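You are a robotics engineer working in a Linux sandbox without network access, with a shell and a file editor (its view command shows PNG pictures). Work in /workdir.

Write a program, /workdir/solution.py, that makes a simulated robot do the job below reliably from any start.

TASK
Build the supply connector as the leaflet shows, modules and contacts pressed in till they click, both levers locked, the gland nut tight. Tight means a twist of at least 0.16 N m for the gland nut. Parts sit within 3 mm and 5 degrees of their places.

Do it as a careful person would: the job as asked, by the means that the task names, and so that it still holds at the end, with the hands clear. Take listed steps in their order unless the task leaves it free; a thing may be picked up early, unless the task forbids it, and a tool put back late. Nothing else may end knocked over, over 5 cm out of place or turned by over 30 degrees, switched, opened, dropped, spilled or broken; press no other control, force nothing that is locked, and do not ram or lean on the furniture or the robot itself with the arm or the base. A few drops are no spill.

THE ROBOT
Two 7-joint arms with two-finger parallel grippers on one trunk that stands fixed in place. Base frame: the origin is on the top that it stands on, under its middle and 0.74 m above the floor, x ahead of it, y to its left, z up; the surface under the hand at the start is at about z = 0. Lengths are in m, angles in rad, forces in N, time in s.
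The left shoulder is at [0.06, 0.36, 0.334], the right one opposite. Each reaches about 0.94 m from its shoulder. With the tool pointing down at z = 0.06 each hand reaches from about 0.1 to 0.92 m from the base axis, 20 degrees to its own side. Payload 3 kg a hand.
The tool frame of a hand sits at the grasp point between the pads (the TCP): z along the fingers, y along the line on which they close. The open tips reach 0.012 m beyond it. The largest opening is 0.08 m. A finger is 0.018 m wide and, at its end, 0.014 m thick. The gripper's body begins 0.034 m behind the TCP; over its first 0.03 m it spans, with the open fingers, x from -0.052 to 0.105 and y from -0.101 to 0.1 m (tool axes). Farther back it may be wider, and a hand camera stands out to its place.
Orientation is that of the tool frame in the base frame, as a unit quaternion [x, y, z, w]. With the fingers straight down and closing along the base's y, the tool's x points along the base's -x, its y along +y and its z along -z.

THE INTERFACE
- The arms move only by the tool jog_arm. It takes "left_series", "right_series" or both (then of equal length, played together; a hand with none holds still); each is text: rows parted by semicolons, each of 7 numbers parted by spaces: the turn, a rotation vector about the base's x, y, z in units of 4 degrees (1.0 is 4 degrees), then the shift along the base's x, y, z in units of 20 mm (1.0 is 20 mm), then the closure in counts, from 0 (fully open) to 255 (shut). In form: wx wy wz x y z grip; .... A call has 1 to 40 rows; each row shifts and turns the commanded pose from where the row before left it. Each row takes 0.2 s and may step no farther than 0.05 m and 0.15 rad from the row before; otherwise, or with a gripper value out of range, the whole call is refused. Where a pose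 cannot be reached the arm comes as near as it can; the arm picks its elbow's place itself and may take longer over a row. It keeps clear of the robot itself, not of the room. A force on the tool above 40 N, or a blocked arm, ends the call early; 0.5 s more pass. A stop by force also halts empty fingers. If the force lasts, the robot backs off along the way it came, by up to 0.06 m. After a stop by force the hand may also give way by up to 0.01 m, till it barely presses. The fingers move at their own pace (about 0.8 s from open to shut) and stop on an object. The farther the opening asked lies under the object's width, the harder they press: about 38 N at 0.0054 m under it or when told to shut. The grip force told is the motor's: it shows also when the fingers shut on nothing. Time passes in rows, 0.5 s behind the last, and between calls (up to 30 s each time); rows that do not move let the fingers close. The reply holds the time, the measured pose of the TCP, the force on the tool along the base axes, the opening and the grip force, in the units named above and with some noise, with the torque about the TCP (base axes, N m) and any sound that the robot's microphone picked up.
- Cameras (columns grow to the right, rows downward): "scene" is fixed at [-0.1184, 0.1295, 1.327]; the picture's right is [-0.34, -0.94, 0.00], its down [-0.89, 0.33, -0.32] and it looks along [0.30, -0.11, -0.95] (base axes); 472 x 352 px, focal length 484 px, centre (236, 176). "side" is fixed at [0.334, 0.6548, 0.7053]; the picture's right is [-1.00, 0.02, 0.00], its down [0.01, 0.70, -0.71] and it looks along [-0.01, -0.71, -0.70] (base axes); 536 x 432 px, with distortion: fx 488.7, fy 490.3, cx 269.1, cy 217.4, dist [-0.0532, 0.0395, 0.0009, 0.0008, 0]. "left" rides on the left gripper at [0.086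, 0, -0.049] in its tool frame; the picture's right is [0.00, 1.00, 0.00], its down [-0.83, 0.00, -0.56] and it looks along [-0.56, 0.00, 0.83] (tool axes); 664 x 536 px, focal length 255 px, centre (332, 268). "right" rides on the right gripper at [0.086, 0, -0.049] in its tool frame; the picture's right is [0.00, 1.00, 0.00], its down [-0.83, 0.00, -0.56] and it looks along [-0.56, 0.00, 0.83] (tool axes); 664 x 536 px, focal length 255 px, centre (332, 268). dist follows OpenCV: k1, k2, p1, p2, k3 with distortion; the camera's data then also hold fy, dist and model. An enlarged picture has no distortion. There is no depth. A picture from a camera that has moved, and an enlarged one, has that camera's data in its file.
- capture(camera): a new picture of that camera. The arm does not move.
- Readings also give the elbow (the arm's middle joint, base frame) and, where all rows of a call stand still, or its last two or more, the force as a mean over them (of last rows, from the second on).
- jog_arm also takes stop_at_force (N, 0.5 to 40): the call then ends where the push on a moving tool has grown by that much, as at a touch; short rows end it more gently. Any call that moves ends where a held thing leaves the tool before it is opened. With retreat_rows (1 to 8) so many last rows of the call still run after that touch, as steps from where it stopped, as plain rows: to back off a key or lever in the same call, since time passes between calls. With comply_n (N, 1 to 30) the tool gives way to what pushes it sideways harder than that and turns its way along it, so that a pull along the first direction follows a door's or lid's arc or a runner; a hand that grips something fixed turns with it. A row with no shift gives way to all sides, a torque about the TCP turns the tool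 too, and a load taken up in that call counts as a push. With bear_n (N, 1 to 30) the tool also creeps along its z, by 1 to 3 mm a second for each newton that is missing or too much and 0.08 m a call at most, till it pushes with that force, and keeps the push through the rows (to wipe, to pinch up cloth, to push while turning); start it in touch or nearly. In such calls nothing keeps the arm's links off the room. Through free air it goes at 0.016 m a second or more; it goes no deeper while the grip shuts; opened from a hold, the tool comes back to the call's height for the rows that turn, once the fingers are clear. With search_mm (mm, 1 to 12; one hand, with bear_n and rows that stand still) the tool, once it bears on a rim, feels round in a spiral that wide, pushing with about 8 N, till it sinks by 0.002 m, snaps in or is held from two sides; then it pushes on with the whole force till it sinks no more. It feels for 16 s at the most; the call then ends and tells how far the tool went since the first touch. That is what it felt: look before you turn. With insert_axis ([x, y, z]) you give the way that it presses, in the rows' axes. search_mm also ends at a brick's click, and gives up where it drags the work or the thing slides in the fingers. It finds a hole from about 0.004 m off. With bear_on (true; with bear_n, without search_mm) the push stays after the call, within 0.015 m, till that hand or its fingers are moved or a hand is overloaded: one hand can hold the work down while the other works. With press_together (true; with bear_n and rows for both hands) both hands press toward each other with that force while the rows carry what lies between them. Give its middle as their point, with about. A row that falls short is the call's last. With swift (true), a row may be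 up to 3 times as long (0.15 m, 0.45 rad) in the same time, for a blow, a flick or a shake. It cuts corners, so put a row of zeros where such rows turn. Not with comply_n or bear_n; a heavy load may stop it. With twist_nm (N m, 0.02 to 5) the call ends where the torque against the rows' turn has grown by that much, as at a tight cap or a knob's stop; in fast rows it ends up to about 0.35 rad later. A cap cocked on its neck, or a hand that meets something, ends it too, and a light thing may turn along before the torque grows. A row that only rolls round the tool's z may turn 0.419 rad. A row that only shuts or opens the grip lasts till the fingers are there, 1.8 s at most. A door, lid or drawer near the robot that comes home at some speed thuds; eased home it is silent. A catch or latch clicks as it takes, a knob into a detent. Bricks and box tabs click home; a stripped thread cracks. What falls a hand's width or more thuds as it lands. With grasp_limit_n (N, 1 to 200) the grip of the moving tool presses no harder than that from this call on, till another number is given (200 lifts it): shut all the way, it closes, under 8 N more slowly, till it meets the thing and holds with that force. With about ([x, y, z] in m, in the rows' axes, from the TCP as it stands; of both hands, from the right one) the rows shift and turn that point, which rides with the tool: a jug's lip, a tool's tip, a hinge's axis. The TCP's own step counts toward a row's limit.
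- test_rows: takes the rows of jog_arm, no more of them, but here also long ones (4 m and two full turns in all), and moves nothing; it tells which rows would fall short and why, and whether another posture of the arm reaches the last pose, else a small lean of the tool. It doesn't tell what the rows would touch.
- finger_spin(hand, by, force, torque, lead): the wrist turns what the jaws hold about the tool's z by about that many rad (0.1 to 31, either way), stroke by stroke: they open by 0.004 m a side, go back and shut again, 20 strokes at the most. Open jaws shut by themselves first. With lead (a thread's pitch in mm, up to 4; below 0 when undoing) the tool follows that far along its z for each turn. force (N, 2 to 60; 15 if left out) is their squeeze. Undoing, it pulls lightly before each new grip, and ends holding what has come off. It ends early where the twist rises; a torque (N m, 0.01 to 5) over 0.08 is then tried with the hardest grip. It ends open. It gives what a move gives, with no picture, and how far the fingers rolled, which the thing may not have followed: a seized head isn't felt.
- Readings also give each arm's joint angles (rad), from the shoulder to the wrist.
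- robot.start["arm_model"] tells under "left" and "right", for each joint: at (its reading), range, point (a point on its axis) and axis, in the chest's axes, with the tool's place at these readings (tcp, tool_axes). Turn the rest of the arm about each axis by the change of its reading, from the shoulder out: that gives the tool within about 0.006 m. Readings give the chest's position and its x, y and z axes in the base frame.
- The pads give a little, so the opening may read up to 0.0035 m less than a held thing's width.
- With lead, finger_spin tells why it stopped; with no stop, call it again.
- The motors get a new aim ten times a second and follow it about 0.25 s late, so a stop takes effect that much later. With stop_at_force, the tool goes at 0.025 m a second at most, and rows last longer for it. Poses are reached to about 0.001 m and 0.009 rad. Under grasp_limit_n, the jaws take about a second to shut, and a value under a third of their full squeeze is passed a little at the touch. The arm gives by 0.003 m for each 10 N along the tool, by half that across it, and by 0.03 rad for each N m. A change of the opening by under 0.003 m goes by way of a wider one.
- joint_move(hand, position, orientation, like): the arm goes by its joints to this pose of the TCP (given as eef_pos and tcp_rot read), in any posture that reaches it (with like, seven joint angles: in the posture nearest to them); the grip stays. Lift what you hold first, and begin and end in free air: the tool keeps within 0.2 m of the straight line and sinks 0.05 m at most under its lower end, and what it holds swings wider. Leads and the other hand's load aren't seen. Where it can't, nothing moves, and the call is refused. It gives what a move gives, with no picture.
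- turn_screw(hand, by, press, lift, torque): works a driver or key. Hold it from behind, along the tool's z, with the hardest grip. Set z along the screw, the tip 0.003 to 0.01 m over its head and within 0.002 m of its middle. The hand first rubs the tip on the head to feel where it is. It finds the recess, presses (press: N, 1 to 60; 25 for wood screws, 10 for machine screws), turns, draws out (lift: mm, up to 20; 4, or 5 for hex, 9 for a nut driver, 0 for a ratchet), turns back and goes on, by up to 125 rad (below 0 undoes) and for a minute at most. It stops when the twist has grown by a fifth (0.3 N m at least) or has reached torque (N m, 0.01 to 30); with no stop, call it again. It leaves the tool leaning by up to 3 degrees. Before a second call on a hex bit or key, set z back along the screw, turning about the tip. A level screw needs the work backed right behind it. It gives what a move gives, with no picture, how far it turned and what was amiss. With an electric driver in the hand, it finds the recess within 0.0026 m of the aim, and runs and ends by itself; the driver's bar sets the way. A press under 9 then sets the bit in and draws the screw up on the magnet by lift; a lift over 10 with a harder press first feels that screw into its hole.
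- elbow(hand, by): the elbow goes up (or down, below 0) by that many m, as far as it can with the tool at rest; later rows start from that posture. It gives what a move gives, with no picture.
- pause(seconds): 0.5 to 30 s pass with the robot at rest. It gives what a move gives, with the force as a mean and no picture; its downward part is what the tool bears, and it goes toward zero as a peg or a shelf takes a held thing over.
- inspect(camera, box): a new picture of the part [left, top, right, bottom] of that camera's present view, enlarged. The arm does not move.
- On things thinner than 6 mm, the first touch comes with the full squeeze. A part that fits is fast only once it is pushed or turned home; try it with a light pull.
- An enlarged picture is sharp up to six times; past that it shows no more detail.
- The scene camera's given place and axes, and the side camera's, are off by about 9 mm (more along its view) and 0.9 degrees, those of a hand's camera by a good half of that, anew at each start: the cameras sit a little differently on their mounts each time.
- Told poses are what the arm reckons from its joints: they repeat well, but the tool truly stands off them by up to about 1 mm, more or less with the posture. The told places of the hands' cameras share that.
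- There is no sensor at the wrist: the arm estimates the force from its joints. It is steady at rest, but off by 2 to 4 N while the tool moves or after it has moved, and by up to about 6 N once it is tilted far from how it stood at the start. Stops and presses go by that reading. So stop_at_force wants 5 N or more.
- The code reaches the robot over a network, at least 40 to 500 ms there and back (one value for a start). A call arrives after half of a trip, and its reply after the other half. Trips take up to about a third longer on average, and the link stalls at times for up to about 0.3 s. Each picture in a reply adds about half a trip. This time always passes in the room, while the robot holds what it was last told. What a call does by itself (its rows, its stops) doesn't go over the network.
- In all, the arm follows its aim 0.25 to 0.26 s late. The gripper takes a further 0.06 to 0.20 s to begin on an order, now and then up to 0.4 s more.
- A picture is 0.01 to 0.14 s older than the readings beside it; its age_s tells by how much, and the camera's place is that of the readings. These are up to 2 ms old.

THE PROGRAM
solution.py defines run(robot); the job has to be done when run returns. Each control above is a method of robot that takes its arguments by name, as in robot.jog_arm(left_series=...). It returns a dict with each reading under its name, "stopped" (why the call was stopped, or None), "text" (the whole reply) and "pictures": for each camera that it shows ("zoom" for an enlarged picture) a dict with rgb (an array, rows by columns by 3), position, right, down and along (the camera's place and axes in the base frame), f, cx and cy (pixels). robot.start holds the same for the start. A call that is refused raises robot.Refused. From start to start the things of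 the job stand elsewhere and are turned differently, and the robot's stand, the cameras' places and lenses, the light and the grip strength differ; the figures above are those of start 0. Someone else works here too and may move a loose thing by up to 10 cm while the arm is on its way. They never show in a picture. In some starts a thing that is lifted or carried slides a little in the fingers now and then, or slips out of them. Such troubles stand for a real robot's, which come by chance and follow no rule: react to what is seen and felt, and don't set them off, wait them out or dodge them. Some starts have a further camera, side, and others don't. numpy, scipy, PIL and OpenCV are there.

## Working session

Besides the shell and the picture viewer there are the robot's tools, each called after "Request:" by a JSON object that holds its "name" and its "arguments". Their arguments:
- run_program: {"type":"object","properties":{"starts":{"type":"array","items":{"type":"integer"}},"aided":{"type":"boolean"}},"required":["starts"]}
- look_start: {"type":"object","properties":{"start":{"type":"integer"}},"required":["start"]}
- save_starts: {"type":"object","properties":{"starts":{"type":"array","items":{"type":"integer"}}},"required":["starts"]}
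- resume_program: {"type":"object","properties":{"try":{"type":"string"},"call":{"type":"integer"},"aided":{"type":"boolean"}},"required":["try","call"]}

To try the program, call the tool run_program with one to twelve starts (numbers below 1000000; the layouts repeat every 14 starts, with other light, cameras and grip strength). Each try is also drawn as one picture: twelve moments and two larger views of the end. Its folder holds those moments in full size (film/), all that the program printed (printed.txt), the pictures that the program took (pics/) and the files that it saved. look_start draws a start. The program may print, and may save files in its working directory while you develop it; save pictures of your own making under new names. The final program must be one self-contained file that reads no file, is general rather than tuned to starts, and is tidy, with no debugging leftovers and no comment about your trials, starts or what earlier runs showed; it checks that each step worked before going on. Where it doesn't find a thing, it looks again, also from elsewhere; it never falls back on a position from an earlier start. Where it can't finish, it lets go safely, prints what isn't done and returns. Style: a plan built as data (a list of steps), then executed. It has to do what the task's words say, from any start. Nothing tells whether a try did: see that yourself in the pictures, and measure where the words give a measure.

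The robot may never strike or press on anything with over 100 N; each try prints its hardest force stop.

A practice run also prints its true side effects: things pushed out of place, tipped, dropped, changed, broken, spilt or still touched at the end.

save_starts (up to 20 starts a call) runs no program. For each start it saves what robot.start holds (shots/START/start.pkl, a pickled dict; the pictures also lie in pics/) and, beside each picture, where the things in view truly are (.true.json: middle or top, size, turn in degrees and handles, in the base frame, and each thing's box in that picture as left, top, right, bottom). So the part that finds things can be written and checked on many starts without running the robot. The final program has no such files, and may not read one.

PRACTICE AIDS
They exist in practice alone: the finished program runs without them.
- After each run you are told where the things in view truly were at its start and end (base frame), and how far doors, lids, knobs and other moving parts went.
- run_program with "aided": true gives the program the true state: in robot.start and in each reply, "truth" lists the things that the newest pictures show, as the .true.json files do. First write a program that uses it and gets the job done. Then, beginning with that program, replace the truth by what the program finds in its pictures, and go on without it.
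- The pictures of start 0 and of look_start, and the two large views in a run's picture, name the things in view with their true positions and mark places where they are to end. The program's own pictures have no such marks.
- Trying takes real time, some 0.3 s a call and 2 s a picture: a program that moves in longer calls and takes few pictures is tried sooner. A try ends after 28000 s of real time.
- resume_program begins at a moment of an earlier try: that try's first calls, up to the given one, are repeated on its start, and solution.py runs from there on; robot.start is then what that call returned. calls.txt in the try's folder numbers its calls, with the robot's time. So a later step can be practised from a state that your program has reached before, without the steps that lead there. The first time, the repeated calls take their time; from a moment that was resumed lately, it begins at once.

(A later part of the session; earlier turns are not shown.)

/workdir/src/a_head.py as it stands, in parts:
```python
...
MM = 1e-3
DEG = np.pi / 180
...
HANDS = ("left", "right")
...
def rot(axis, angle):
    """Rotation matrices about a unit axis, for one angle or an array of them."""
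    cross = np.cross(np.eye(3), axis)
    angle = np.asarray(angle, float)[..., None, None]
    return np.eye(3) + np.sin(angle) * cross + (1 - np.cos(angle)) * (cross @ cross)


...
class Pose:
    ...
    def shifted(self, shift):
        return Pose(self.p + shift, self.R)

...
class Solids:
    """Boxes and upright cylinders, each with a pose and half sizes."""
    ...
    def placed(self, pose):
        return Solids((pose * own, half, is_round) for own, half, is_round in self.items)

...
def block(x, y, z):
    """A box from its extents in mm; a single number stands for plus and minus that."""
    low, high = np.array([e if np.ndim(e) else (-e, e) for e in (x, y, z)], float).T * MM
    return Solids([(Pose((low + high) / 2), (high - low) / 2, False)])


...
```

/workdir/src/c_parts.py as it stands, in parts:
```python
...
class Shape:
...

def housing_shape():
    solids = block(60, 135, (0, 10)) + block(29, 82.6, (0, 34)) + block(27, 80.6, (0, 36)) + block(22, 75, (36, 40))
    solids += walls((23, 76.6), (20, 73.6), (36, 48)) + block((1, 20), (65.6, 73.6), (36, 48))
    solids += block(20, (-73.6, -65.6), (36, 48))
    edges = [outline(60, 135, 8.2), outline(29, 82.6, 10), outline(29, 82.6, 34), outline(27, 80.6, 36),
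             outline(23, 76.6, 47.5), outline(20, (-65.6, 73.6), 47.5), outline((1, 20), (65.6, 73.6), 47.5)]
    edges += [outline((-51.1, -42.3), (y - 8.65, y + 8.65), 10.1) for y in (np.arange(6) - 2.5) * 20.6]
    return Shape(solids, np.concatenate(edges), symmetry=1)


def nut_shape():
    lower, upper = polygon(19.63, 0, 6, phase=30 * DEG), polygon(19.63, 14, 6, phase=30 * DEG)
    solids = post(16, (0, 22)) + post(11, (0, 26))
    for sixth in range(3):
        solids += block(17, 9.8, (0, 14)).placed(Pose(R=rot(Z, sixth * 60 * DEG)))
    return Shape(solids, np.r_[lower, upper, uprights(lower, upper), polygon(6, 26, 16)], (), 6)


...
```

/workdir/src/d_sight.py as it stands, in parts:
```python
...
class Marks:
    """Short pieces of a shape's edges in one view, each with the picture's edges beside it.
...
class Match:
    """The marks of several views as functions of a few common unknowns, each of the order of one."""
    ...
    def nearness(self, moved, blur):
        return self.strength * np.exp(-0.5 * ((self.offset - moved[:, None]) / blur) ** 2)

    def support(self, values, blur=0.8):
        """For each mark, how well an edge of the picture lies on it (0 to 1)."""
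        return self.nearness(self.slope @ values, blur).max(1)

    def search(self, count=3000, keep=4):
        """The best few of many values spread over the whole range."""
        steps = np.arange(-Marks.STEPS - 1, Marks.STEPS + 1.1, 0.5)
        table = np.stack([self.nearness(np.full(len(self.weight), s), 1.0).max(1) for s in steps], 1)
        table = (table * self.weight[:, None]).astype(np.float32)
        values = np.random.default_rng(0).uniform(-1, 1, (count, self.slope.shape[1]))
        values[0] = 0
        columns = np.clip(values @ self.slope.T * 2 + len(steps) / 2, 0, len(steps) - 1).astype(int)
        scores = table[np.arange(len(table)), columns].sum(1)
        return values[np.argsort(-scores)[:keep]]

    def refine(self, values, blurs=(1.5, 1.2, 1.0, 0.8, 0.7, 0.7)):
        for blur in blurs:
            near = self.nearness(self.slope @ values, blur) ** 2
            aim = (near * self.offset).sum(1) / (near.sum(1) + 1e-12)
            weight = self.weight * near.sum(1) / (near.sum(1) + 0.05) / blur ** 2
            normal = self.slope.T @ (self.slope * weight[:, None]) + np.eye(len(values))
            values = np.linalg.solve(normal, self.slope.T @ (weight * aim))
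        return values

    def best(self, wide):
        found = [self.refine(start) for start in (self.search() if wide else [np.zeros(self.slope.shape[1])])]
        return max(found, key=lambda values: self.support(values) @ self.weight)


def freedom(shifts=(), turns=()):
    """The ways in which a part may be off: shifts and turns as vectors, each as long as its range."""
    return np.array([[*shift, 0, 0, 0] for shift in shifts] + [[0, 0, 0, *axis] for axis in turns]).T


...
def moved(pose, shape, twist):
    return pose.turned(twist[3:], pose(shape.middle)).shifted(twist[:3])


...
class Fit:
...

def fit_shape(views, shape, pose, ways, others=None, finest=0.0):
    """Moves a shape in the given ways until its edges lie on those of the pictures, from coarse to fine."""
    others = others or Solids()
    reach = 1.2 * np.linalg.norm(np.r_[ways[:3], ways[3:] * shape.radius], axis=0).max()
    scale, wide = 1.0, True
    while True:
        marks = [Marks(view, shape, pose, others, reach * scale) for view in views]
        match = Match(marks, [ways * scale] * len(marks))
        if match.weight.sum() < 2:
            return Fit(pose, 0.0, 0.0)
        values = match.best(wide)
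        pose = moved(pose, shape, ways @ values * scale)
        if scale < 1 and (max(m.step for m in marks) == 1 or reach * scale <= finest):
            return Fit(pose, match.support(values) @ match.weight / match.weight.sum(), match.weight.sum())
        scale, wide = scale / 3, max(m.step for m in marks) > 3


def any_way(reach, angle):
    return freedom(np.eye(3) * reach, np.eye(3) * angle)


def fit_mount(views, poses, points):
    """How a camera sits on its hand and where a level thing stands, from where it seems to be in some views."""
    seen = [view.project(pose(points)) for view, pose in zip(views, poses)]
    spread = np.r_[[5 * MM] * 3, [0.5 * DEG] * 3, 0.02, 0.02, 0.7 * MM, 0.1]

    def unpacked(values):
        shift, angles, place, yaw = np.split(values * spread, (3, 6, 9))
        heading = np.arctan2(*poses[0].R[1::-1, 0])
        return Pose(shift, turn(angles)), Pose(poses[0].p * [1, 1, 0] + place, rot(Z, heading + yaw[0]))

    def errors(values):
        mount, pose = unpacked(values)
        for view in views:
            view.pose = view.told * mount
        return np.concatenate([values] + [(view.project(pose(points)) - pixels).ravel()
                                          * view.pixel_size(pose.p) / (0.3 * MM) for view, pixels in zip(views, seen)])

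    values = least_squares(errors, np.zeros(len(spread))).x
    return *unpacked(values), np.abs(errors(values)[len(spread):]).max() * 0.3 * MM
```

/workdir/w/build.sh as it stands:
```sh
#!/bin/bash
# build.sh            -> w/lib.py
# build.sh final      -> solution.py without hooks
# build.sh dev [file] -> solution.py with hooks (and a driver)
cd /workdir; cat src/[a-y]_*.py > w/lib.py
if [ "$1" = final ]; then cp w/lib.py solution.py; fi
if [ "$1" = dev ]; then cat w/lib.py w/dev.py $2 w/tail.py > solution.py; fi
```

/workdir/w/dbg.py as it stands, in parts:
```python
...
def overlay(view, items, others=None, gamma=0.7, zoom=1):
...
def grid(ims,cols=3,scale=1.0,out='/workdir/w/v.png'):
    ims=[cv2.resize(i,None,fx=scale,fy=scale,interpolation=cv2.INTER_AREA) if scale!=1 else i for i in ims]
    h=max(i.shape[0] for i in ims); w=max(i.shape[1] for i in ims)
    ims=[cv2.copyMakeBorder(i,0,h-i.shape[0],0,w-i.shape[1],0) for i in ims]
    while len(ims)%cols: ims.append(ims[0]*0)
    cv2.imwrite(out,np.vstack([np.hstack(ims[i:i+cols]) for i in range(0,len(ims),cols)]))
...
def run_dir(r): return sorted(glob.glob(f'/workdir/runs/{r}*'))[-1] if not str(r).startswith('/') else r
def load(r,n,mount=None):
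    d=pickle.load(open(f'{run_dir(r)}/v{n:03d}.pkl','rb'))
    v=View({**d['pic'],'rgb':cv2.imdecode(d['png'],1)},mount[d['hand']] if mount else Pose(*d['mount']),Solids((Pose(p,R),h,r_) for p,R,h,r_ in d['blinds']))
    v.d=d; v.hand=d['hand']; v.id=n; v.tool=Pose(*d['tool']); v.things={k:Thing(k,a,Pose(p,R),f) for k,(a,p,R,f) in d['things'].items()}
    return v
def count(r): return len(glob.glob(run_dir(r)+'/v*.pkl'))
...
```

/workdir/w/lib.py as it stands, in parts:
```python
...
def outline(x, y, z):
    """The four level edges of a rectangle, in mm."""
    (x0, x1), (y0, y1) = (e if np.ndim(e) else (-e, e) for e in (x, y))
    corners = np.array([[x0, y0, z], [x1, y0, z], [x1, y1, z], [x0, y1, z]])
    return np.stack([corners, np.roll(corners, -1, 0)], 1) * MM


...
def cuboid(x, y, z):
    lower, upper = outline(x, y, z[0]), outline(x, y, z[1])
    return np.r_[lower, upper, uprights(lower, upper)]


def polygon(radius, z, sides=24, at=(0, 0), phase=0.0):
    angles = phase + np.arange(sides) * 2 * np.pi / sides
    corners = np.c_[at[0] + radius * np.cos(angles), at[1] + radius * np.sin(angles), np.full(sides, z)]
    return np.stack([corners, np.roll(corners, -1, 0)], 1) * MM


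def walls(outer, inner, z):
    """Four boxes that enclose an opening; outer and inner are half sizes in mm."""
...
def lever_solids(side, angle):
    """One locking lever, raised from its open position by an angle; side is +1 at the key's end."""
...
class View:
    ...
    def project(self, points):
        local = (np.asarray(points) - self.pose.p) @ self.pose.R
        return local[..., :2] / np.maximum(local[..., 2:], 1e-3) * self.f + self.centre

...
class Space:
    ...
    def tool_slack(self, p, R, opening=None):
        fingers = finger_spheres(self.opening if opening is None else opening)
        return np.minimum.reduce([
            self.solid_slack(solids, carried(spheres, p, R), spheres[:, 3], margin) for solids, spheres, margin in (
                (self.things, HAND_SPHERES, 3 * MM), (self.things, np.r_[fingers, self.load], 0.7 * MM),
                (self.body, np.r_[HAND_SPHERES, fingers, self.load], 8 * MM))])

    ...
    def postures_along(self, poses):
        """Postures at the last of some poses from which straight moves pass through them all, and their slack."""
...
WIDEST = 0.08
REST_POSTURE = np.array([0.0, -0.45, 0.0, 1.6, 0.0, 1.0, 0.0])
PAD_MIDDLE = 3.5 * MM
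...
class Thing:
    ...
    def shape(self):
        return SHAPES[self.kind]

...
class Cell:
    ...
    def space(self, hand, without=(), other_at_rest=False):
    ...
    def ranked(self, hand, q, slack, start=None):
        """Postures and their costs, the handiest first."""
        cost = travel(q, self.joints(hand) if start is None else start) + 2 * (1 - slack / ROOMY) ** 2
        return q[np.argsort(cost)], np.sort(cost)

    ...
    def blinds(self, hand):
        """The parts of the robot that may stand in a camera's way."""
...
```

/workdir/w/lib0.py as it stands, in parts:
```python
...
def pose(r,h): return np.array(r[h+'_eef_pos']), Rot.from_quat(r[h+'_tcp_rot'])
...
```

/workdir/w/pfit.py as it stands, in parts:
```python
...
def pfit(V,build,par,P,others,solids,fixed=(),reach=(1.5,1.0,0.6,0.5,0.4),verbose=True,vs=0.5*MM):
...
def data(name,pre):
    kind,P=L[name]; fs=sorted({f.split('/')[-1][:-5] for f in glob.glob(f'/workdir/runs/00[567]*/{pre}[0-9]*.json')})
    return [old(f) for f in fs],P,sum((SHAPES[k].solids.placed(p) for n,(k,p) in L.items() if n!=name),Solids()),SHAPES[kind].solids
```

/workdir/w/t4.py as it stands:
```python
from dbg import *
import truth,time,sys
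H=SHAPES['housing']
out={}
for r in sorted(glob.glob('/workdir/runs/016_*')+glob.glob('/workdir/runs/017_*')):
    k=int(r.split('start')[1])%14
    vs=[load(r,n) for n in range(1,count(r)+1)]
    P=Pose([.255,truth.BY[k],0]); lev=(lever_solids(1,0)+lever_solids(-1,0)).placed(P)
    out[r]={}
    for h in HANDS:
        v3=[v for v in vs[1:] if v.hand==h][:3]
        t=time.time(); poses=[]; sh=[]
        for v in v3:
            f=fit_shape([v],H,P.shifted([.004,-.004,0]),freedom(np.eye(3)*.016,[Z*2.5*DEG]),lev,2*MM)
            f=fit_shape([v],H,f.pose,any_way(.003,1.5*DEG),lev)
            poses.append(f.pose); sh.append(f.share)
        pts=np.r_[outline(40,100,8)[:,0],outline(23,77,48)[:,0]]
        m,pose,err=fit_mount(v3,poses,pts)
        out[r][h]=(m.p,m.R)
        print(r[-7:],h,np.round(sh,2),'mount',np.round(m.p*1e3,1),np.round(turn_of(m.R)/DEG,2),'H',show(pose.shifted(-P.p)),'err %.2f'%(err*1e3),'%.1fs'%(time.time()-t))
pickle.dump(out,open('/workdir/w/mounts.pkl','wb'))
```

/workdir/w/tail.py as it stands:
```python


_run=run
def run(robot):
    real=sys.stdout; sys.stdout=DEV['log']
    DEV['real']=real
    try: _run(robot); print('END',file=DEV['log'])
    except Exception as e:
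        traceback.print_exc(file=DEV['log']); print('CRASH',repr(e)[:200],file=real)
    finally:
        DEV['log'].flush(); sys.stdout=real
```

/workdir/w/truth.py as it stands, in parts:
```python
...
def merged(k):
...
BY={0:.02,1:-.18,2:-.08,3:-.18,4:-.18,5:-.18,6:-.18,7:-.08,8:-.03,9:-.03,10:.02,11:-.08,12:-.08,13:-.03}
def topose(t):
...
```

```bash
cd /workdir/w && cat >> dbg.py <<'EOF'
def mounts(r): return {h:Pose(*m) for h,m in pickle.load(open('/workdir/w/mounts.pkl','rb'))[run_dir(r)].items()}
def rect(v,P,ur,vr,s=0.2,step=10,gamma=.7):
    "plane z=0 of pose P; u along P.x, v along P.y; mm"
    u,w=np.meshgrid(np.arange(*ur,s),np.arange(*vr,s)); px=v.project(P(np.stack([u,w,0*u],-1)*MM)).astype(np.float32)
    g=cv2.remap(np.ascontiguousarray(v.rgb[...,::-1]),px,None,cv2.INTER_CUBIC); g=(255*(g/255.)**gamma).astype(np.uint8); o=g.copy()
    for a in range(-1000,1000,step):
        x=int(round((a-ur[0])/s)); y=int(round((a-vr[0])/s)); cv2.line(o,(x,0),(x,len(g)),(0,255,255)); cv2.line(o,(0,y),(g.shape[1],y),(0,255,255))
    g=cv2.addWeighted(g,.8,o,.2,0)
    for a in range(-1000,1000,step):
        x=int(round((a-ur[0])/s)); y=int(round((a-vr[0])/s)); cv2.putText(g,str(a),(x+1,10),0,.33,(0,255,255)); cv2.putText(g,str(a),(0,y-1),0,.33,(0,255,255))
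    return g
EOF
cat > t6.py <<'EOF'
from dbg import *
import truth
r='017_start38'; M=mounts(r); vs=[load(r,n,M) for n in range(1,count(r)+1)]
P=Pose([.255,truth.BY[38%14],0.010],rot(Z,90*DEG))
grid([rect(v,P,(-145,145),(-70,70),.3) for h in HANDS for v in [v for v in vs[1:] if v.hand==h][:2]],2)
EOF
python t6.py
```

```text
(no output)
```

View /workdir/w/v.png

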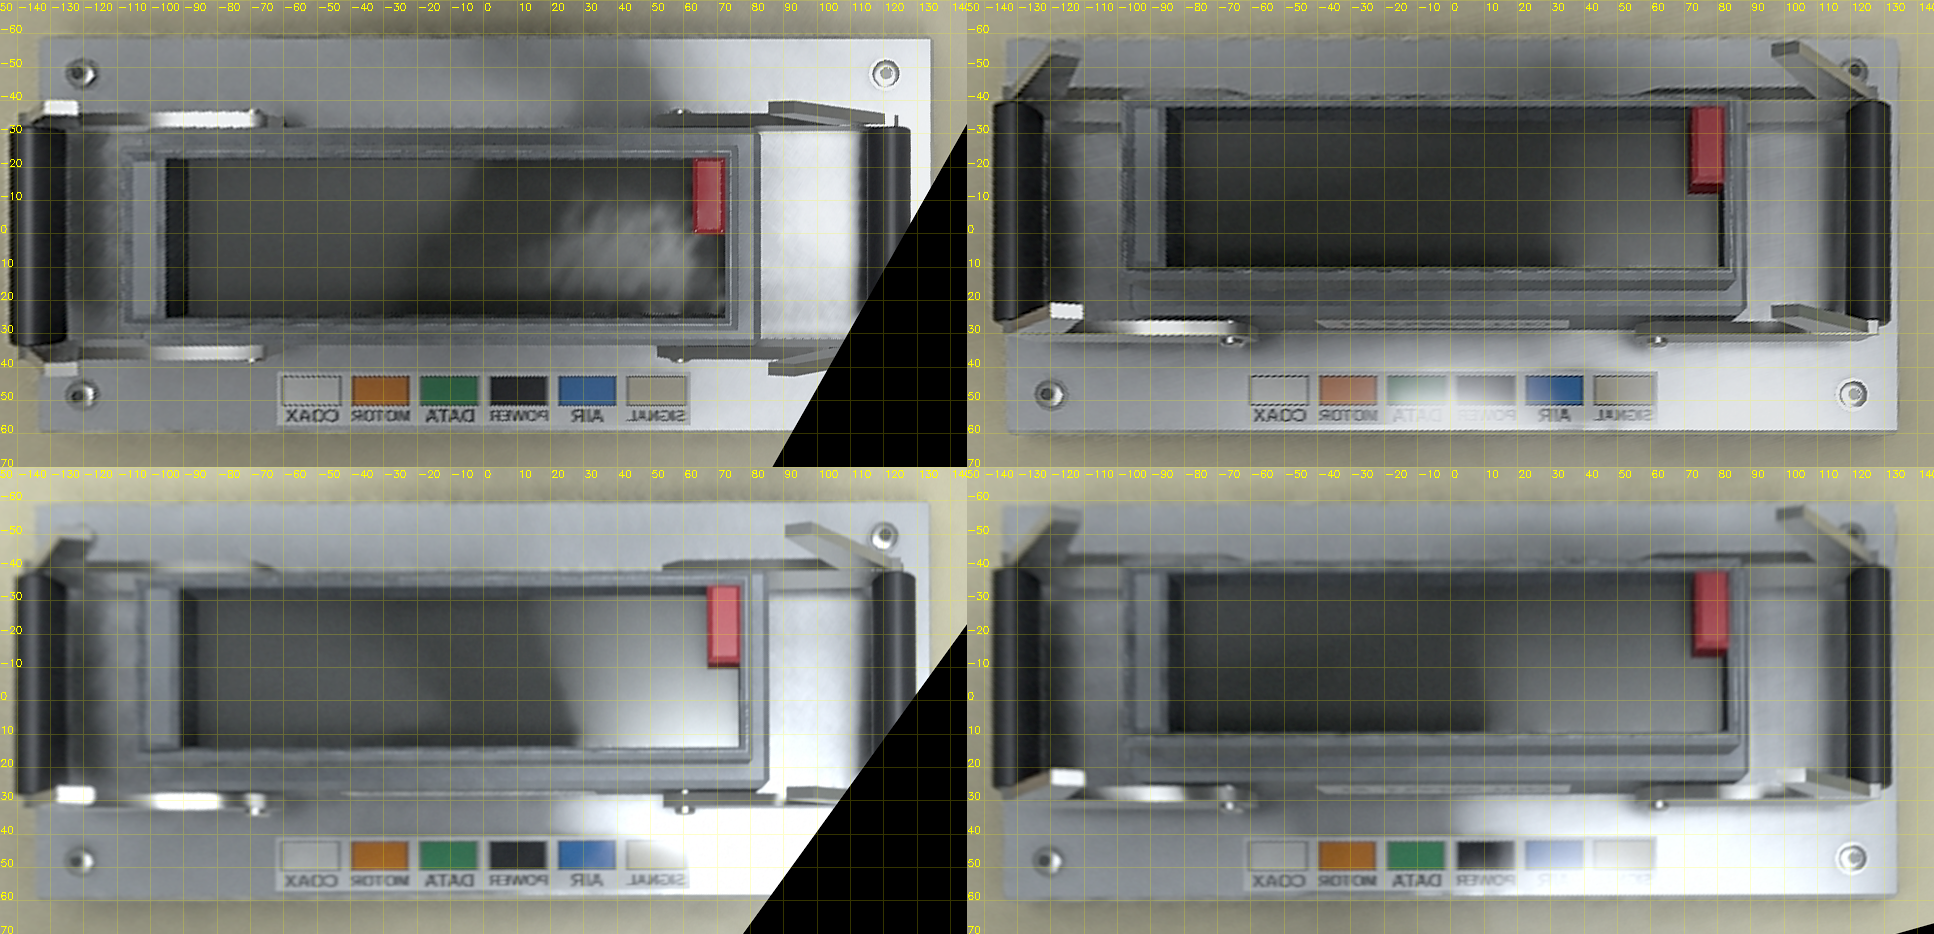

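```bash
cd /workdir/w && cat > t7.py <<'EOF'
from pfit import *
import truth
V=[]
for r,hs in [('017_start38',HANDS),('017_start34',HANDS),('017_start33',['right']),('017_start31',['right']),('017_start32',['right'])]:
    M=mounts(r); vs=[load(r,n,M) for n in range(1,count(r)+1)]
    by=truth.BY[int(r[-2:])%14]
    for h in hs:
        for v in [v for v in vs[1:] if v.hand==h][:3]:
            v.pose=v.pose.shifted([0,-by,0]); v.blinds=v.blinds.placed(Pose([0,-by,0])); V.append(v)
P=Pose([.255,0,0]); lev=(lever_solids(1,0)+lever_solids(-1,0)).placed(P)
solids = block(58.8, 133.8, (0, 10)) + block(29, 82.6, (0, 34)) + block(27, 80.6, (0, 36)) + block(22, 75, (36, 40))
solids += walls((23, 76.6), (20, 73.6), (36, 47.5)) + block((1, 20), (65.6, 73.6), (36, 47.5))+ block(20, (-73.6, -65.6), (36, 47.5))
def hb(a,b,z,sx,sy,sr,sz,l0,l1,lw,A,B,z1,ca,cb,cz,ia,ib,f,fz,k0,kz,flz):
    e=[cuboid(a,b,(0,z)),outline(A,B,z),outline(A,B,z1),outline(A-2,B-2,z1+2),outline(ca,cb,cz),outline(ca,cb,z1+2),outline(ia,ib,cz),outline(ia,(-f,ib),fz)[:1],outline((k0,ia),(f,ib),kz),outline(ia,(-f,ib),flz)]
    e+=[outline((l0,l1),(y-lw,y+lw),z) for y in (np.arange(6)-2.5)*20.6]
    e+=[polygon(sr,sz,8,(i*sx,j*sy)) for i in(-1,1) for j in (-1,1)]
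    return np.concatenate(e),()
S,Ps=pfit(V,hb,dict(a=58.8,b=133.8,z=10,sx=48,sy=120,sr=4.4,sz=10.3,l0=-51.1,l1=-42.3,lw=8.65,A=29,B=82.6,z1=34,ca=23,cb=76.6,cz=47.5,ia=20,ib=73.6,f=65.6,fz=47.5,k0=1,kz=47.5,flz=40),P,lev,solids)
grid([overlay(V[i],[(S,Ps[i])],lev) for i in (0,1,2,3,4,5)],3)
EOF
python t7.py
```

```text
a=58.75(0.06) b=133.88(0.12) z=10.15(0.19) sx=48.11(0.12) sy=120.40(0.15) sr=4.28(0.08) sz=10.83(0.30) l0=-51.26(0.08) l1=-42.41(0.07) lw=8.70(0.07) A=29.05(0.04) B=82.71(0.07) z1=33.82(0.20) ca=23.06(0.04) cb=76.76(0.08) cz=47.27(0.17) ia=20.06(0.04) ib=73.61(0.08) f=65.59(0.08) fz=47.21(0.26) k0=0.89(0.17) kz=47.48(0.26) flz=40.25(0.21) | share 0.67 mean view shift [-0.    0.    0.02] sd [0.4  0.33 0.39]
```

View /workdir/w/v.png

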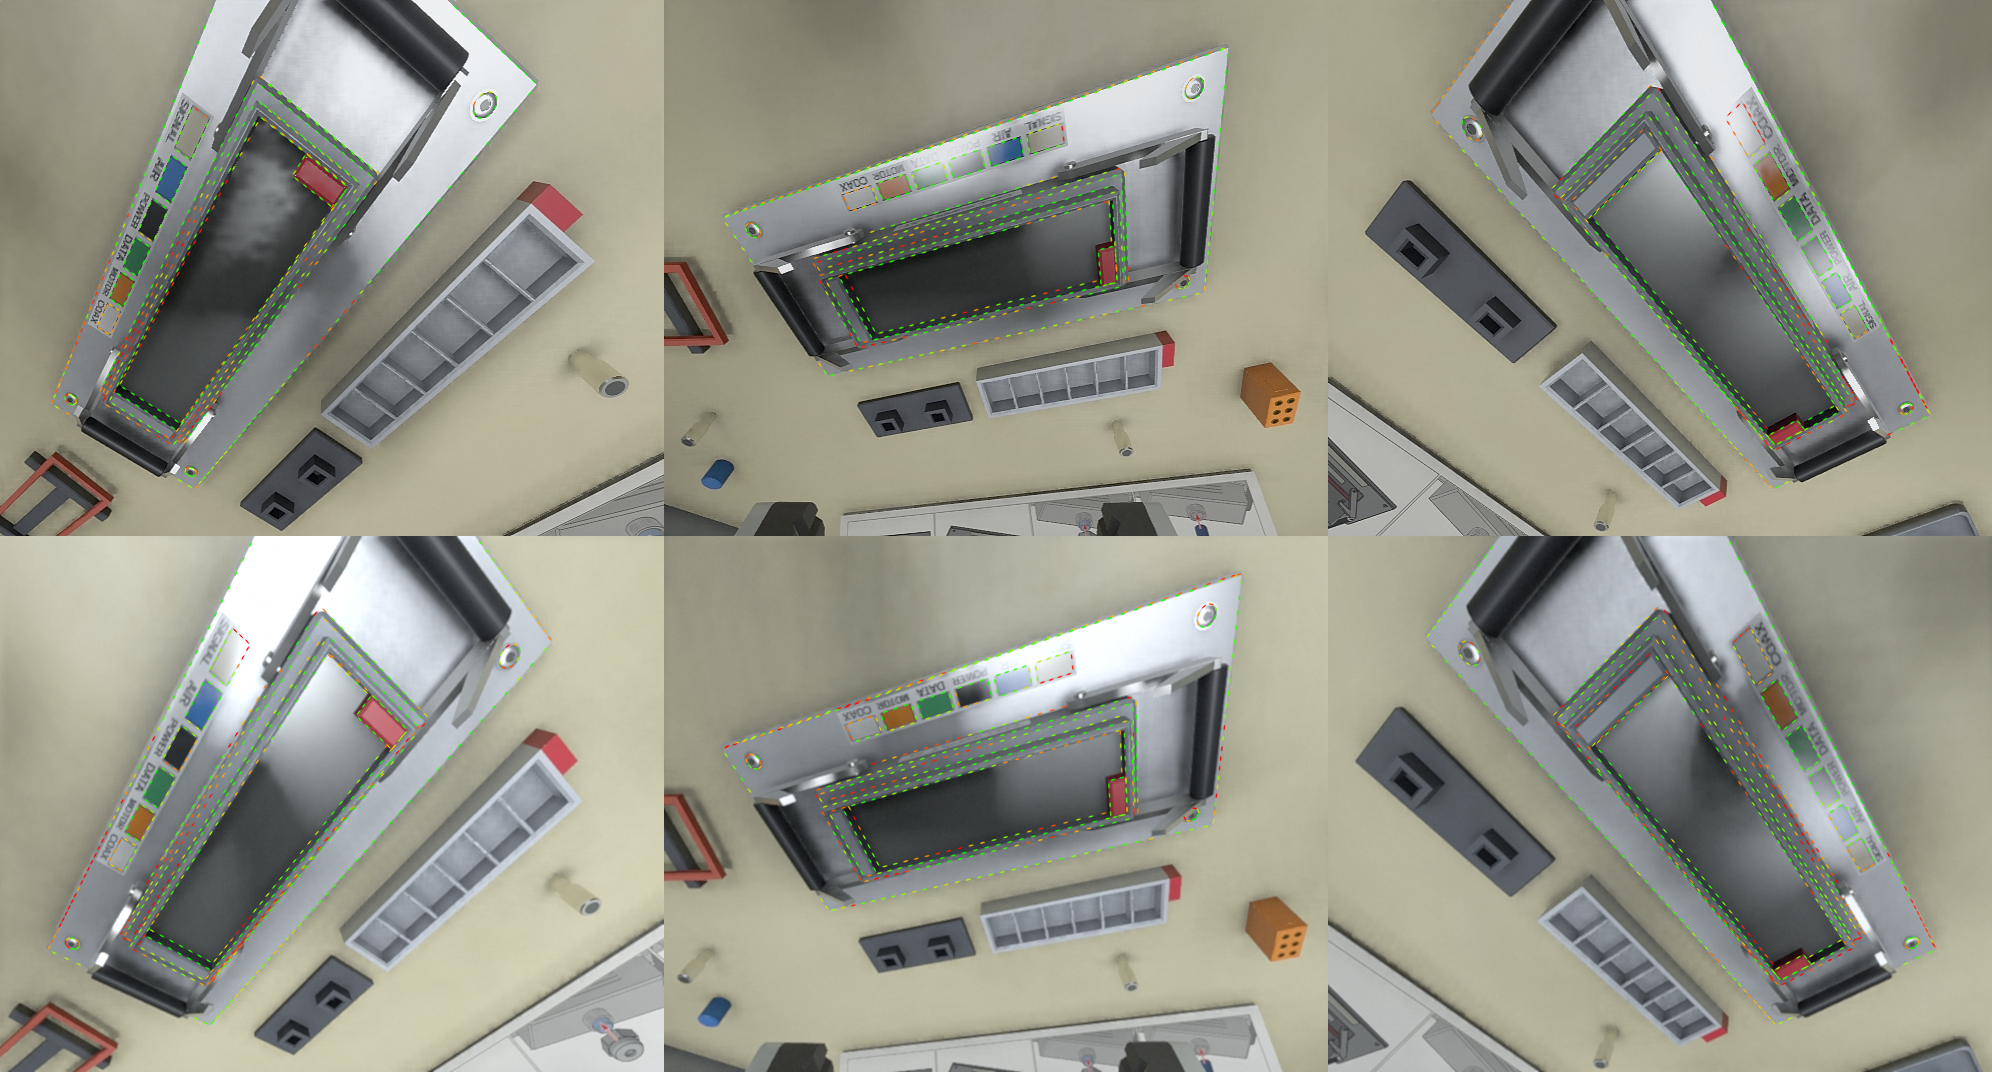

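```bash
cd /workdir && python - <<'EOF'
import re
p='src/c_parts.py'; s=open(p).read()
a=s.index('def housing_shape'); b=s.index('def nut_shape')
s=s[:a]+'''def housing_shape():
    solids = block(58.8, 133.8, (0, 10)) + block(60, 135, (0, 8)) + block(29, 82.6, (0, 34))
    solids += block(27, 80.6, (0, 36)) + block(22, 75, (36, 40)) + walls((23, 76.6), (20, 73.6), (36, 47.6))
    solids += block((1, 20), (65.6, 73.6), (36, 47.6)) + block(20, (-73.6, -65.6), (36, 47.6))
    edges = [outline(58.8, 133.8, 10), outline(60, 135, 0.5), outline(29, 82.6, 10), outline(29, 82.6, 34),
             outline(27, 80.6, 36), outline(23, 76.6, 47.4), outline(20, (-65.6, 73.6), 47.4),
             outline((1, 20), (65.6, 73.6), 47.5)]
    edges += [outline((-51.2, -42.4), (y - 8.7, y + 8.7), 10.1) for y in (np.arange(6) - 2.5) * 20.6]
    edges += [polygon(4.3, 10.7, 8, (x, y)) for x in (-48, 48) for y in (-120.3, 120.3)]
    return Shape(solids, np.concatenate(edges), symmetry=1)


'''+s[b:]
open(p,'w').write(s)
p='src/d_sight.py'; s=open(p).read()
a=s.index('    def search(self'); b=s.index('    def refine(self')
s=s[:a]+'''    def search(self, count):
        """Some of many values spread over the whole range that suit the pictures best."""
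        steps = np.arange(-Marks.STEPS - 1, Marks.STEPS + 1.1, 0.5)
        table = np.stack([self.nearness(np.full(len(self.weight), s), 1.0).max(1) for s in steps], 1)
        table = (table * self.weight[:, None]).astype(np.float32)
        values = np.random.default_rng(0).uniform(-1, 1, (1000 * self.slope.shape[1], self.slope.shape[1]))
        values[0] = 0
        columns = np.clip(values @ self.slope.T * 2 + len(steps) / 2, 0, len(steps) - 1).astype(int)
        scores = table[np.arange(len(table)), columns].sum(1)
        return values[np.argsort(-scores)[:count]]

'''+s[b:]
a=s.index('    def best(self'); b=s.index('def freedom(')
s=s[:a]+'''    def best(self, count):
        """The best values that differ from each other, at most so many."""
        found = sorted(map(self.refine, self.search(4 * count)), key=lambda values: -self.support(values) @ self.weight)
        kept = []
        for values in found:
            if all(np.abs(self.slope @ (values - other)).mean() > 0.5 for other in kept):
                kept.append(values)
        return kept[:count]


'''+s[b:]
a=s.index('def fit_shape('); b=s.index('def any_way(')
s=s[:a]+'''def fit_shape(views, shape, pose, ways, others=Solids(), finest=0.0, guesses=1):
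    """Moves a shape in the given ways until its edges lie on those of the pictures, from coarse to fine."""
    reach = 1.2 * np.linalg.norm(np.r_[ways[:3], ways[3:] * shape.radius], axis=0).max()
    marks = [Marks(view, shape, pose, others, reach) for view in views]
    match = Match(marks, [ways] * len(marks))
    if match.weight.sum() < 2:
        return Fit(pose, 0.0, 0.0)
    if guesses:
        wide = max(m.step for m in marks) > 3
        return max((fit_shape(views, shape, moved(pose, shape, ways @ values), ways / 3, others, finest, int(wide))
                    for values in match.best(guesses)), key=lambda fit: fit.share)
    values = match.refine(np.zeros(ways.shape[1]))
    pose = moved(pose, shape, ways @ values)
    if max(m.step for m in marks) > 1 and reach > finest:
        return fit_shape(views, shape, pose, ways / 3, others, finest, 0)
    return Fit(pose, match.support(values) @ match.weight / match.weight.sum(), match.weight.sum())


'''+s[b:]
s=s.replace("spread = np.r_[[5 * MM] * 3,","spread = np.r_[4 * MM, 4 * MM, 8 * MM,")
open(p,'w').write(s)
EOF
w/build.sh; cd w; sed -i 's/freedom(np.eye(3)\*.016,\[Z\*2.5\*DEG\]),lev,2\*MM)/freedom(np.eye(3)*.018,[Z*2.5*DEG]),lev,2*MM,4)/' t4.py; python t4.py
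```

```text
start29 left [0.67 0.73 0.64] mount [-3.  -3.9  3. ] [-0.3  -0.43 -0.04] H [-0.98 -0.61 -0.6 ] yaw -0.55 tilt 0.00 err 0.46 0.6s
start29 right [0.69 0.73 0.75] mount [ 5.3 -2.6  9.8] [0.48 0.24 0.49] H [-0.36  0.62  0.16] yaw -0.12 tilt 0.00 err 0.50 0.4s
start28 left [0.68 0.72 0.7 ] mount [  2.8  -4.3 -12.8] [ 0.61 -0.22 -0.5 ] H [0.28 0.33 0.38] yaw 0.36 tilt 0.00 err 0.23 0.5s
start28 right [0.66 0.69 0.62] mount [-2.5 -0.9 -4.6] [-0.36 -0.37 -0.24] H [ 0.15  0.11 -0.01] yaw 0.09 tilt 0.00 err 0.30 0.4s
start30 left [0.68 0.69 0.68] mount [-2.7  4.6  1.1] [-0.23 -0.44  0.05] H [0.27 0.21 0.66] yaw 0.25 tilt 0.00 err 0.29 0.6s
start30 right [0.75 0.74 0.7 ] mount [-2.1 -0.6 -3. ] [ 0.28 -0.1  -0.17] H [-0.51  0.    0.24] yaw -0.34 tilt 0.00 err 0.26 0.4s
start31 left [0.62 0.72 0.72] mount [ -0.6  -5.  -11.4] [ 0.06  0.04 -0.18] H [ 0.39 -0.43  0.75] yaw 0.24 tilt 0.00 err 0.44 0.6s
start31 right [0.64 0.63 0.65] mount [ 0.1  1.7 12.2] [0.42 0.22 0.31] H [-0.54 -0.28 -0.47] yaw 0.11 tilt 0.00 err 0.20 0.6s
start32 left [0.67 0.71 0.75] mount [ 6.7 -1.1 -6.5] [ 0.3  -0.38 -0.05] H [-0.14 -1.1  -0.2 ] yaw 0.45 tilt 0.00 err 0.37 0.5s
start32 right [0.7  0.72 0.79] mount [ 1.3 -3.8 -8.1] [-0.03  0.1   0.48] H [-0.28 -0.24  0.49] yaw 0.25 tilt 0.00 err 0.36 0.5s
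start33 left [0.65 0.67 0.67] mount [0.2 3.7 2.5] [-0.7  -0.29 -0.02] H [-0.64  0.31 -0.23] yaw -0.27 tilt 0.00 err 0.23 0.6s
start33 right [0.67 0.71 0.76] mount [3.4 1.8 6.6] [-0.07  0.43  0.11] H [-0.2   0.18 -0.12] yaw 0.19 tilt 0.00 err 0.18 0.5s
start34 left [0.65 0.64 0.69] mount [-3.  -5.  -9.2] [ 0.39 -0.04  0.26] H [-0.53  0.35  0.11] yaw -0.48 tilt 0.00 err 0.12 0.4s
start34 right [0.69 0.72 0.74] mount [ 2.6  1.4 -5.3] [0.09 0.11 0.09] H [-1.07  0.77  0.98] yaw 0.32 tilt 0.00 err 0.29 0.6s
start35 left [0.65 0.65 0.68] mount [0.8 5.5 5.9] [ 0.15 -0.13  0.22] H [0.44 0.12 0.44] yaw -0.12 tilt 0.00 err 0.20 0.6s
start35 right [0.74 0.69 0.7 ] mount [1.5 0.5 2. ] [ 0.18 -0.25 -0.01] H [0.89 0.12 0.3 ] yaw -0.19 tilt 0.00 err 0.46 0.4s
start36 left [0.6  0.61 0.63] mount [1.5 6.2 0.9] [-0.65 -0.04  0.07] H [-0.33  0.85 -0.26] yaw 0.27 tilt 0.00 err 0.26 0.6s
start36 right [0.69 0.71 0.71] mount [ 0.2 -0.4  2.5] [-0.21 -0.41 -0.14] H [-0.17  0.2  -0.12] yaw 0.27 tilt 0.00 err 0.16 0.5s
start37 left [0.68 0.74 0.71] mount [ 2.4  1.8 -0.8] [-0.01  0.   -0.19] H [-0.68 -0.08 -0.24] yaw -0.18 tilt 0.00 err 0.23 0.5s
start37 right [0.72 0.75 0.67] mount [-3.4 -2.5  3.8] [ 0.22 -0.01  0.07] H [-0.32  0.06  0.48] yaw -0.43 tilt 0.00 err 0.33 0.5s
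start38 left [0.72 0.76 0.72] mount [ 7.1 -0.5 -6.1] [ 0.09 -0.28 -0.19] H [-0.3   0.24  0.04] yaw 0.03 tilt 0.00 err 0.34 0.5s
start38 right [0.7  0.67 0.67] mount [ 1.3 -0.2 -1. ] [0.04 0.26 0.13] H [ 0.39 -0.08  0.14] yaw -0.19 tilt 0.00 err 0.23 0.5s
start39 left [0.69 0.7  0.69] mount [ 5.9 -2.1  4.7] [ 0.15 -0.47 -0.13] H [ 0.59  0.68 -0.91] yaw -0.03 tilt 0.00 err 0.44 0.5s
start39 right [0.73 0.74 0.7 ] mount [2.8 2.8 0.9] [-0.38  0.05  0.16] H [ 0.4   0.13 -0.21] yaw -0.25 tilt 0.00 err 0.19 0.5s
start41 left [0.64 0.64 0.66] mount [ 0.9 -4.7 -6.8] [-0.08 -0.11 -0.22] H [ 0.38 -0.34 -0.17] yaw -0.05 tilt 0.00 err 0.28 0.5s
start41 right [0.73 0.74 0.73] mount [ 3.6 -0.1  7.7] [ 0.23 -0.04  0.2 ] H [0.22 0.28 0.48] yaw -0.09 tilt 0.00 err 0.20 0.5s
```

```bash
cd /workdir && cat > src/h_grasps.py <<'EOF'


# ------------------------------------------------------------------ grasps

HOVER = 0.055
LEANS = np.arange(-180, 180, 15) * DEG
# For each kind: closing line, width, and places for the middle of the pads, the best first (mm, part's axes).
GRIPS = {
    "frame": [(X, 38.6, [(0, y, z) for y in (0, 15, -15, 30, -30, 42, -42, 54, -54) for z in (19.5, 21.5)])],
    "module": [(X, 30, [(0, y, z) for z in (27, 32, 20) for y in (0, 5.5, -5.5)]),
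               (Y, 18, [(x, 0, z) for z in (30, 20) for x in (0, 6, -6)])],
    "contact": [(X, 11, [(0, y, z) for z in (30, 33, 24) for y in (0, 5.5, -5.5, 7.5, -7.5)])],
    "gasket": [(X, 57.2, [(0, y, z) for y in (0, 15, -15, 30, -30, 45, -45, 60, -60) for z in (9, 10.5)])],
    "hood": [(X, 55.4, [(0, y, 52) for y in (0, 12, -12, 25, -25, 38, -38)])],
    "plug": [(X, 18.8, [(0, y, z) for z in (23, 17) for y in (0, 5, -5)])],
    "nut": [(X, 34, [(0, y, z) for z in (11.5, 8) for y in (0, 5, -5)])],
}


@dataclass
class Grasp:
    tool: Pose          # in the part's axes
    width: float
    cost: float


@dataclass
class Move:
    """How a hand takes a part from one pose to another."""
    hand: str
    grasp: Grasp
    start: Pose
    end: Pose
    opening: float
    postures: np.ndarray


def grasps(kind):
    found = []
    for order, (line, width, spots) in enumerate(GRIPS[kind]):
        for rank, spot in enumerate(spots):
            for lean in LEANS:
                for closing in (line, -line):
                    along = rot(line, lean) @ -Z
                    axes = np.c_[np.cross(closing, along), closing, along]
                    tool = Pose(np.array(spot) * MM - along * PAD_MIDDLE, axes)
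                    found.append(Grasp(tool, width * MM, 2 * order + 0.12 * rank + 2.5 * abs(lean)))
    return found


def twins(shape, pose):
    """The poses in which a shape looks the same."""
    return [pose * Pose(R=rot(Z, angle)) for angle in np.linspace(0, 2 * np.pi, shape.symmetry or 24, endpoint=False)]


def room_for(space, options, poses, play):
    """Slack of the hand for each grasp (rows) on a part at each of some poses, the fingers open by some play."""
    part_p, part_R = np.array([pose.p for pose in poses]), np.array([pose.R for pose in poses])
    p = part_p + np.einsum("kij,nj->nki", part_R, [grasp.tool.p for grasp in options])
    R = part_R @ np.array([grasp.tool.R for grasp in options])[:, None]
    widths = np.array([grasp.width for grasp in options])[:, None]
    slack = np.full(p.shape[:2], -1.0)
    for width in np.unique(widths):
        rows = (widths == width) & (R[..., 2, 2] < -0.4) & (np.abs(R[..., 2, 1]) < 0.4)
        slack[rows] = space.tool_slack(p[rows], R[rows], min(width + play, WIDEST))
    return slack


def plan_move(cell, thing, ends, surcharges):
    """The handiest way to take a thing to one of some poses, each with its surcharge; None if there is none."""
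    options, starts = grasps(thing.kind), twins(thing.shape, thing.pose)
    spaces = {hand: cell.space(hand, [thing], other_at_rest=True) for hand in HANDS}
    plays = np.array([16, 10, 6]) * MM
    taking = np.stack([room_for(spaces["left"], options, starts, play) for play in plays], 2)
    taking = np.where(taking > 0, 0.7 * np.arange(len(plays)) + MM / (taking + MM), np.inf)
    leaving = room_for(spaces["left"], options, ends, 5 * MM)
    leaving = np.where(leaving > 0, surcharges + MM / (leaving + MM), np.inf)
    own = np.array([grasp.cost for grasp in options]) + taking.min((1, 2)) + leaving.min(1)

    def reached(hand, grasp, poses, costs, start):
        """The cheapest of some poses of the part at which an arm can use a grasp."""
        best = np.inf, None, None
        for k in np.argsort(costs)[:24]:
            if costs[k] < best[0] - 0.5:
                tool = poses[k] * grasp.tool
                q, cost = cell.ranked(hand, *spaces[hand].postures_along([tool, tool.shifted(Z * HOVER)]), start)
                if len(q) and costs[k] + 0.5 * cost[0] < best[0]:
                    best = costs[k] + 0.5 * cost[0], k, q
        return best

    best_cost, best = np.inf, None
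    for n in np.argsort(own)[:60]:
        for hand in HANDS if own[n] < best_cost - 1.5 else ():
            grasp = options[n]
            first, start, q = reached(hand, grasp, starts, taking[n].min(1), REST_POSTURE)
            second, end, _ = reached(hand, grasp, ends, leaving[n], q[0]) if first < np.inf else (np.inf, 0, 0)
            if grasp.cost + first + second < best_cost:
                opening = min(grasp.width + plays[taking[n, start].argmin()], WIDEST)
                best_cost, best = grasp.cost + first + second, Move(hand, grasp, starts[start], ends[end], opening, q)
    return best
EOF
w/build.sh; cd w; cat > mklay.py <<'EOF'
from dbg import *; import truth
LAY={}
for k in range(14):
    d=truth.merged(k)
    for r in glob.glob('/workdir/runs/01[67]_*'):
        if int(r.split('start')[1])%14!=k: continue
        for n in range(1,count(r)+1):
            for t in pickle.load(open(f'{r}/v{n:03d}.pkl','rb'))['truth'] or []:
                nm=t['name']
                if nm=='power contact' and nm in d and np.linalg.norm(np.array(d[nm]['centre'])-t['centre'])>0.01: nm+='2'
                if nm not in d: print(k,'new',nm)
                elif 'size' in t and np.linalg.norm(np.array(d[nm]['centre'])-t['centre'])>0.003: print(k,r[-7:],n,'moved',nm,d[nm]['centre'],t['centre']); 
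                d.setdefault(nm,t)
    out={'housing':('housing',Pose([0.255,truth.BY[k],0]))}
    for n,t in d.items():
        if 'size' in t:
            a,kind,P=truth.topose(t); out[a+('2' if n.endswith('2') else '')]=(kind,P)
    if 'rest' not in out: g=out['gasket'][1]; out['rest']=('rest',Pose([*g.p[:2],0],g.R))
    LAY[k]={n:(a,P.p,P.R) for n,(a,P) in out.items()}
    print(k,len(out),[n for n in ('tray','rack','contact','contact2') if n not in out],[(n,round(np.degrees(np.arccos(P.R[2,2])))) for n,(a,P) in out.items() if P.R[2,2]<.999])
pickle.dump(LAY,open('layouts.pkl','wb'))
EOF
python mklay.py | uniq | head -50; python - <<'EOF'
import json
for t in json.load(open('/workdir/shots/0/pics/000_side.true.json'))['things'][:30]: print(t)
EOF
```

```text
0 new left locking lever
0 new module tray
0 new gasket rest
0 18 [] []
1 new module tray
1 new right locking lever
1 18 [] []
2 new left locking lever
2 new module tray
2 new right locking lever
2 18 [] []
3 new module tray
3 new right locking lever
3 new gasket rest
3 18 [] []
4 new module tray
4 new right locking lever
4 new gasket rest
4 18 [] []
5 new contact rack
5 new power contact2
5 18 [] []
6 new left locking lever
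6 new module tray
6 18 [] [('beige module', 90)]
7 new left locking lever
7 18 [] [('contact2', 90)]
8 new right locking lever
8 new module tray
8 18 [] []
9 new power contact
9 new power contact2
9 new gasket rest
9 18 [] [('contact2', 90)]
10 new right locking lever
10 new gasket rest
10 18 [] [('blue module', 90)]
11 new left locking lever
11 new module tray
11 new gasket rest
11 18 [] []
12 17 ['tray'] []
13 new right locking lever
13 new gasket rest
13 18 [] [('contact2', 30)]
{'name': 'module frame', 'centre': [0.367, 0.086, 0.009], 'size': [0.137, 0.038, 0.018], 'yaw': -79.0, 'tilt': 0, 'foot_top_z': [0.0, 0.018], 'box': [233, 246, 267, 311]}
{'name': 'red gasket', 'centre': [0.216, -0.255, 0.013], 'size': [0.164, 0.057, 0.006], 'yaw': -95.0, 'tilt': 0, 'foot_top_z': [0.01, 0.016], 'box': [304, 141, 329, 187]}
{'name': 'connector hood', 'centre': [0.449, -0.334, 0.04], 'size': [0.162, 0.07, 0.08], 'yaw': -97.0, 'tilt': 0, 'foot_top_z': [0.0, 0.08], 'box': [198, 107, 237, 169]}
{'name': 'blue gland plug', 'centre': [0.35, -0.139, 0.012], 'size': [0.019, 0.019, 0.024], 'yaw': -155.0, 'tilt': 0, 'foot_top_z': [0.0, 0.024], 'box': [254, 189, 263, 203]}
{'name': 'beige signal module', 'centre': [0.371, 0.259, 0.018], 'size': [0.018, 0.03, 0.036], 'yaw': 15.0, 'tilt': 0, 'foot_top_z': [0.0, 0.036], 'box': [236, 345, 253, 375]}
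{'name': 'blue air module', 'centre': [0.131, -0.084, 0.018], 'size': [0.018, 0.03, 0.036], 'yaw': -38.0, 'tilt': 0, 'foot_top_z': [0.0, 0.036], 'box': [355, 198, 373, 222]}
{'name': 'black power module', 'centre': [0.263, 0.19, 0.018], 'size': [0.018, 0.03, 0.036], 'yaw': 6.0, 'tilt': 0, 'foot_top_z': [0.0, 0.036], 'box': [303, 309, 318, 337]}
{'name': 'green data module', 'centre': [0.234, 0.285, 0.022], 'size': [0.018, 0.03, 0.036], 'yaw': 26.0, 'tilt': 0, 'foot_top_z': [0.004, 0.04], 'box': [322, 358, 345, 390]}
{'name': 'orange motor module', 'centre': [0.039, 0.22, 0.018], 'size': [0.018, 0.03, 0.036], 'yaw': -63.0, 'tilt': 0, 'foot_top_z': [0.0, 0.036], 'box': [435, 323, 458, 350]}
{'name': 'white coax module', 'centre': [0.446, 0.172, 0.018], 'size': [0.018, 0.03, 0.036], 'yaw': -126.0, 'tilt': 0, 'foot_top_z': [0.0, 0.036], 'box': [190, 301, 213, 328]}
{'name': 'power contact', 'centre': [0.323, -0.054, 0.017], 'size': [0.011, 0.011, 0.034], 'yaw': 4.0, 'tilt': 0, 'foot_top_z': [0.0, 0.034], 'box': [269, 213, 275, 228]}
{'name': 'power contact', 'centre': [0.062, -0.139, 0.017], 'size': [0.011, 0.011, 0.034], 'yaw': 33.0, 'tilt': 0, 'foot_top_z': [0.0, 0.034], 'box': [389, 186, 395, 200]}
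{'name': 'gland nut', 'centre': [0.349, -0.339, 0.013], 'size': [0.034, 0.039, 0.026], 'yaw': -115.0, 'tilt': 0, 'foot_top_z': [0.0, 0.026], 'box': [253, 134, 267, 151]}
{'name': 'connector leaflet', 'centre': [0.624, 0.056, 0.133], 'size': [0.42, 0.193, 0.265], 'yaw': -77.0, 'tilt': 0, 'foot_top_z': [0.0, 0.265], 'box': [25, 143, 177, 381]}
{'name': 'contact rack', 'centre': [0.37, -0.065, 0.009], 'size': [0.09, 0.04, 0.017], 'yaw': -90.0, 'tilt': 0, 'foot_top_z': [0.0, 0.017], 'box': [239, 207, 259, 240]}
```

```bash
cd /workdir/w && cat > t8.py <<'EOF'
from pfit import *
ims=[]
for name,pre,idx in [('hood','hood',(0,1,2)),('nut','nut',(0,1,2)),('contact','contact',(0,1,2)),('black module','black',(0,1,2))]:
    V,P,o,s=data(name,pre); print(name,len(V))
    for i in idx:
        if i<len(V): ims.append((255*(V[i].rgb[...,::-1]/255.)**.7).astype(np.uint8))
grid(ims,4,.72)
EOF
python t8.py
```

```text
hood 4
nut 4
contact 4
black module 3
```

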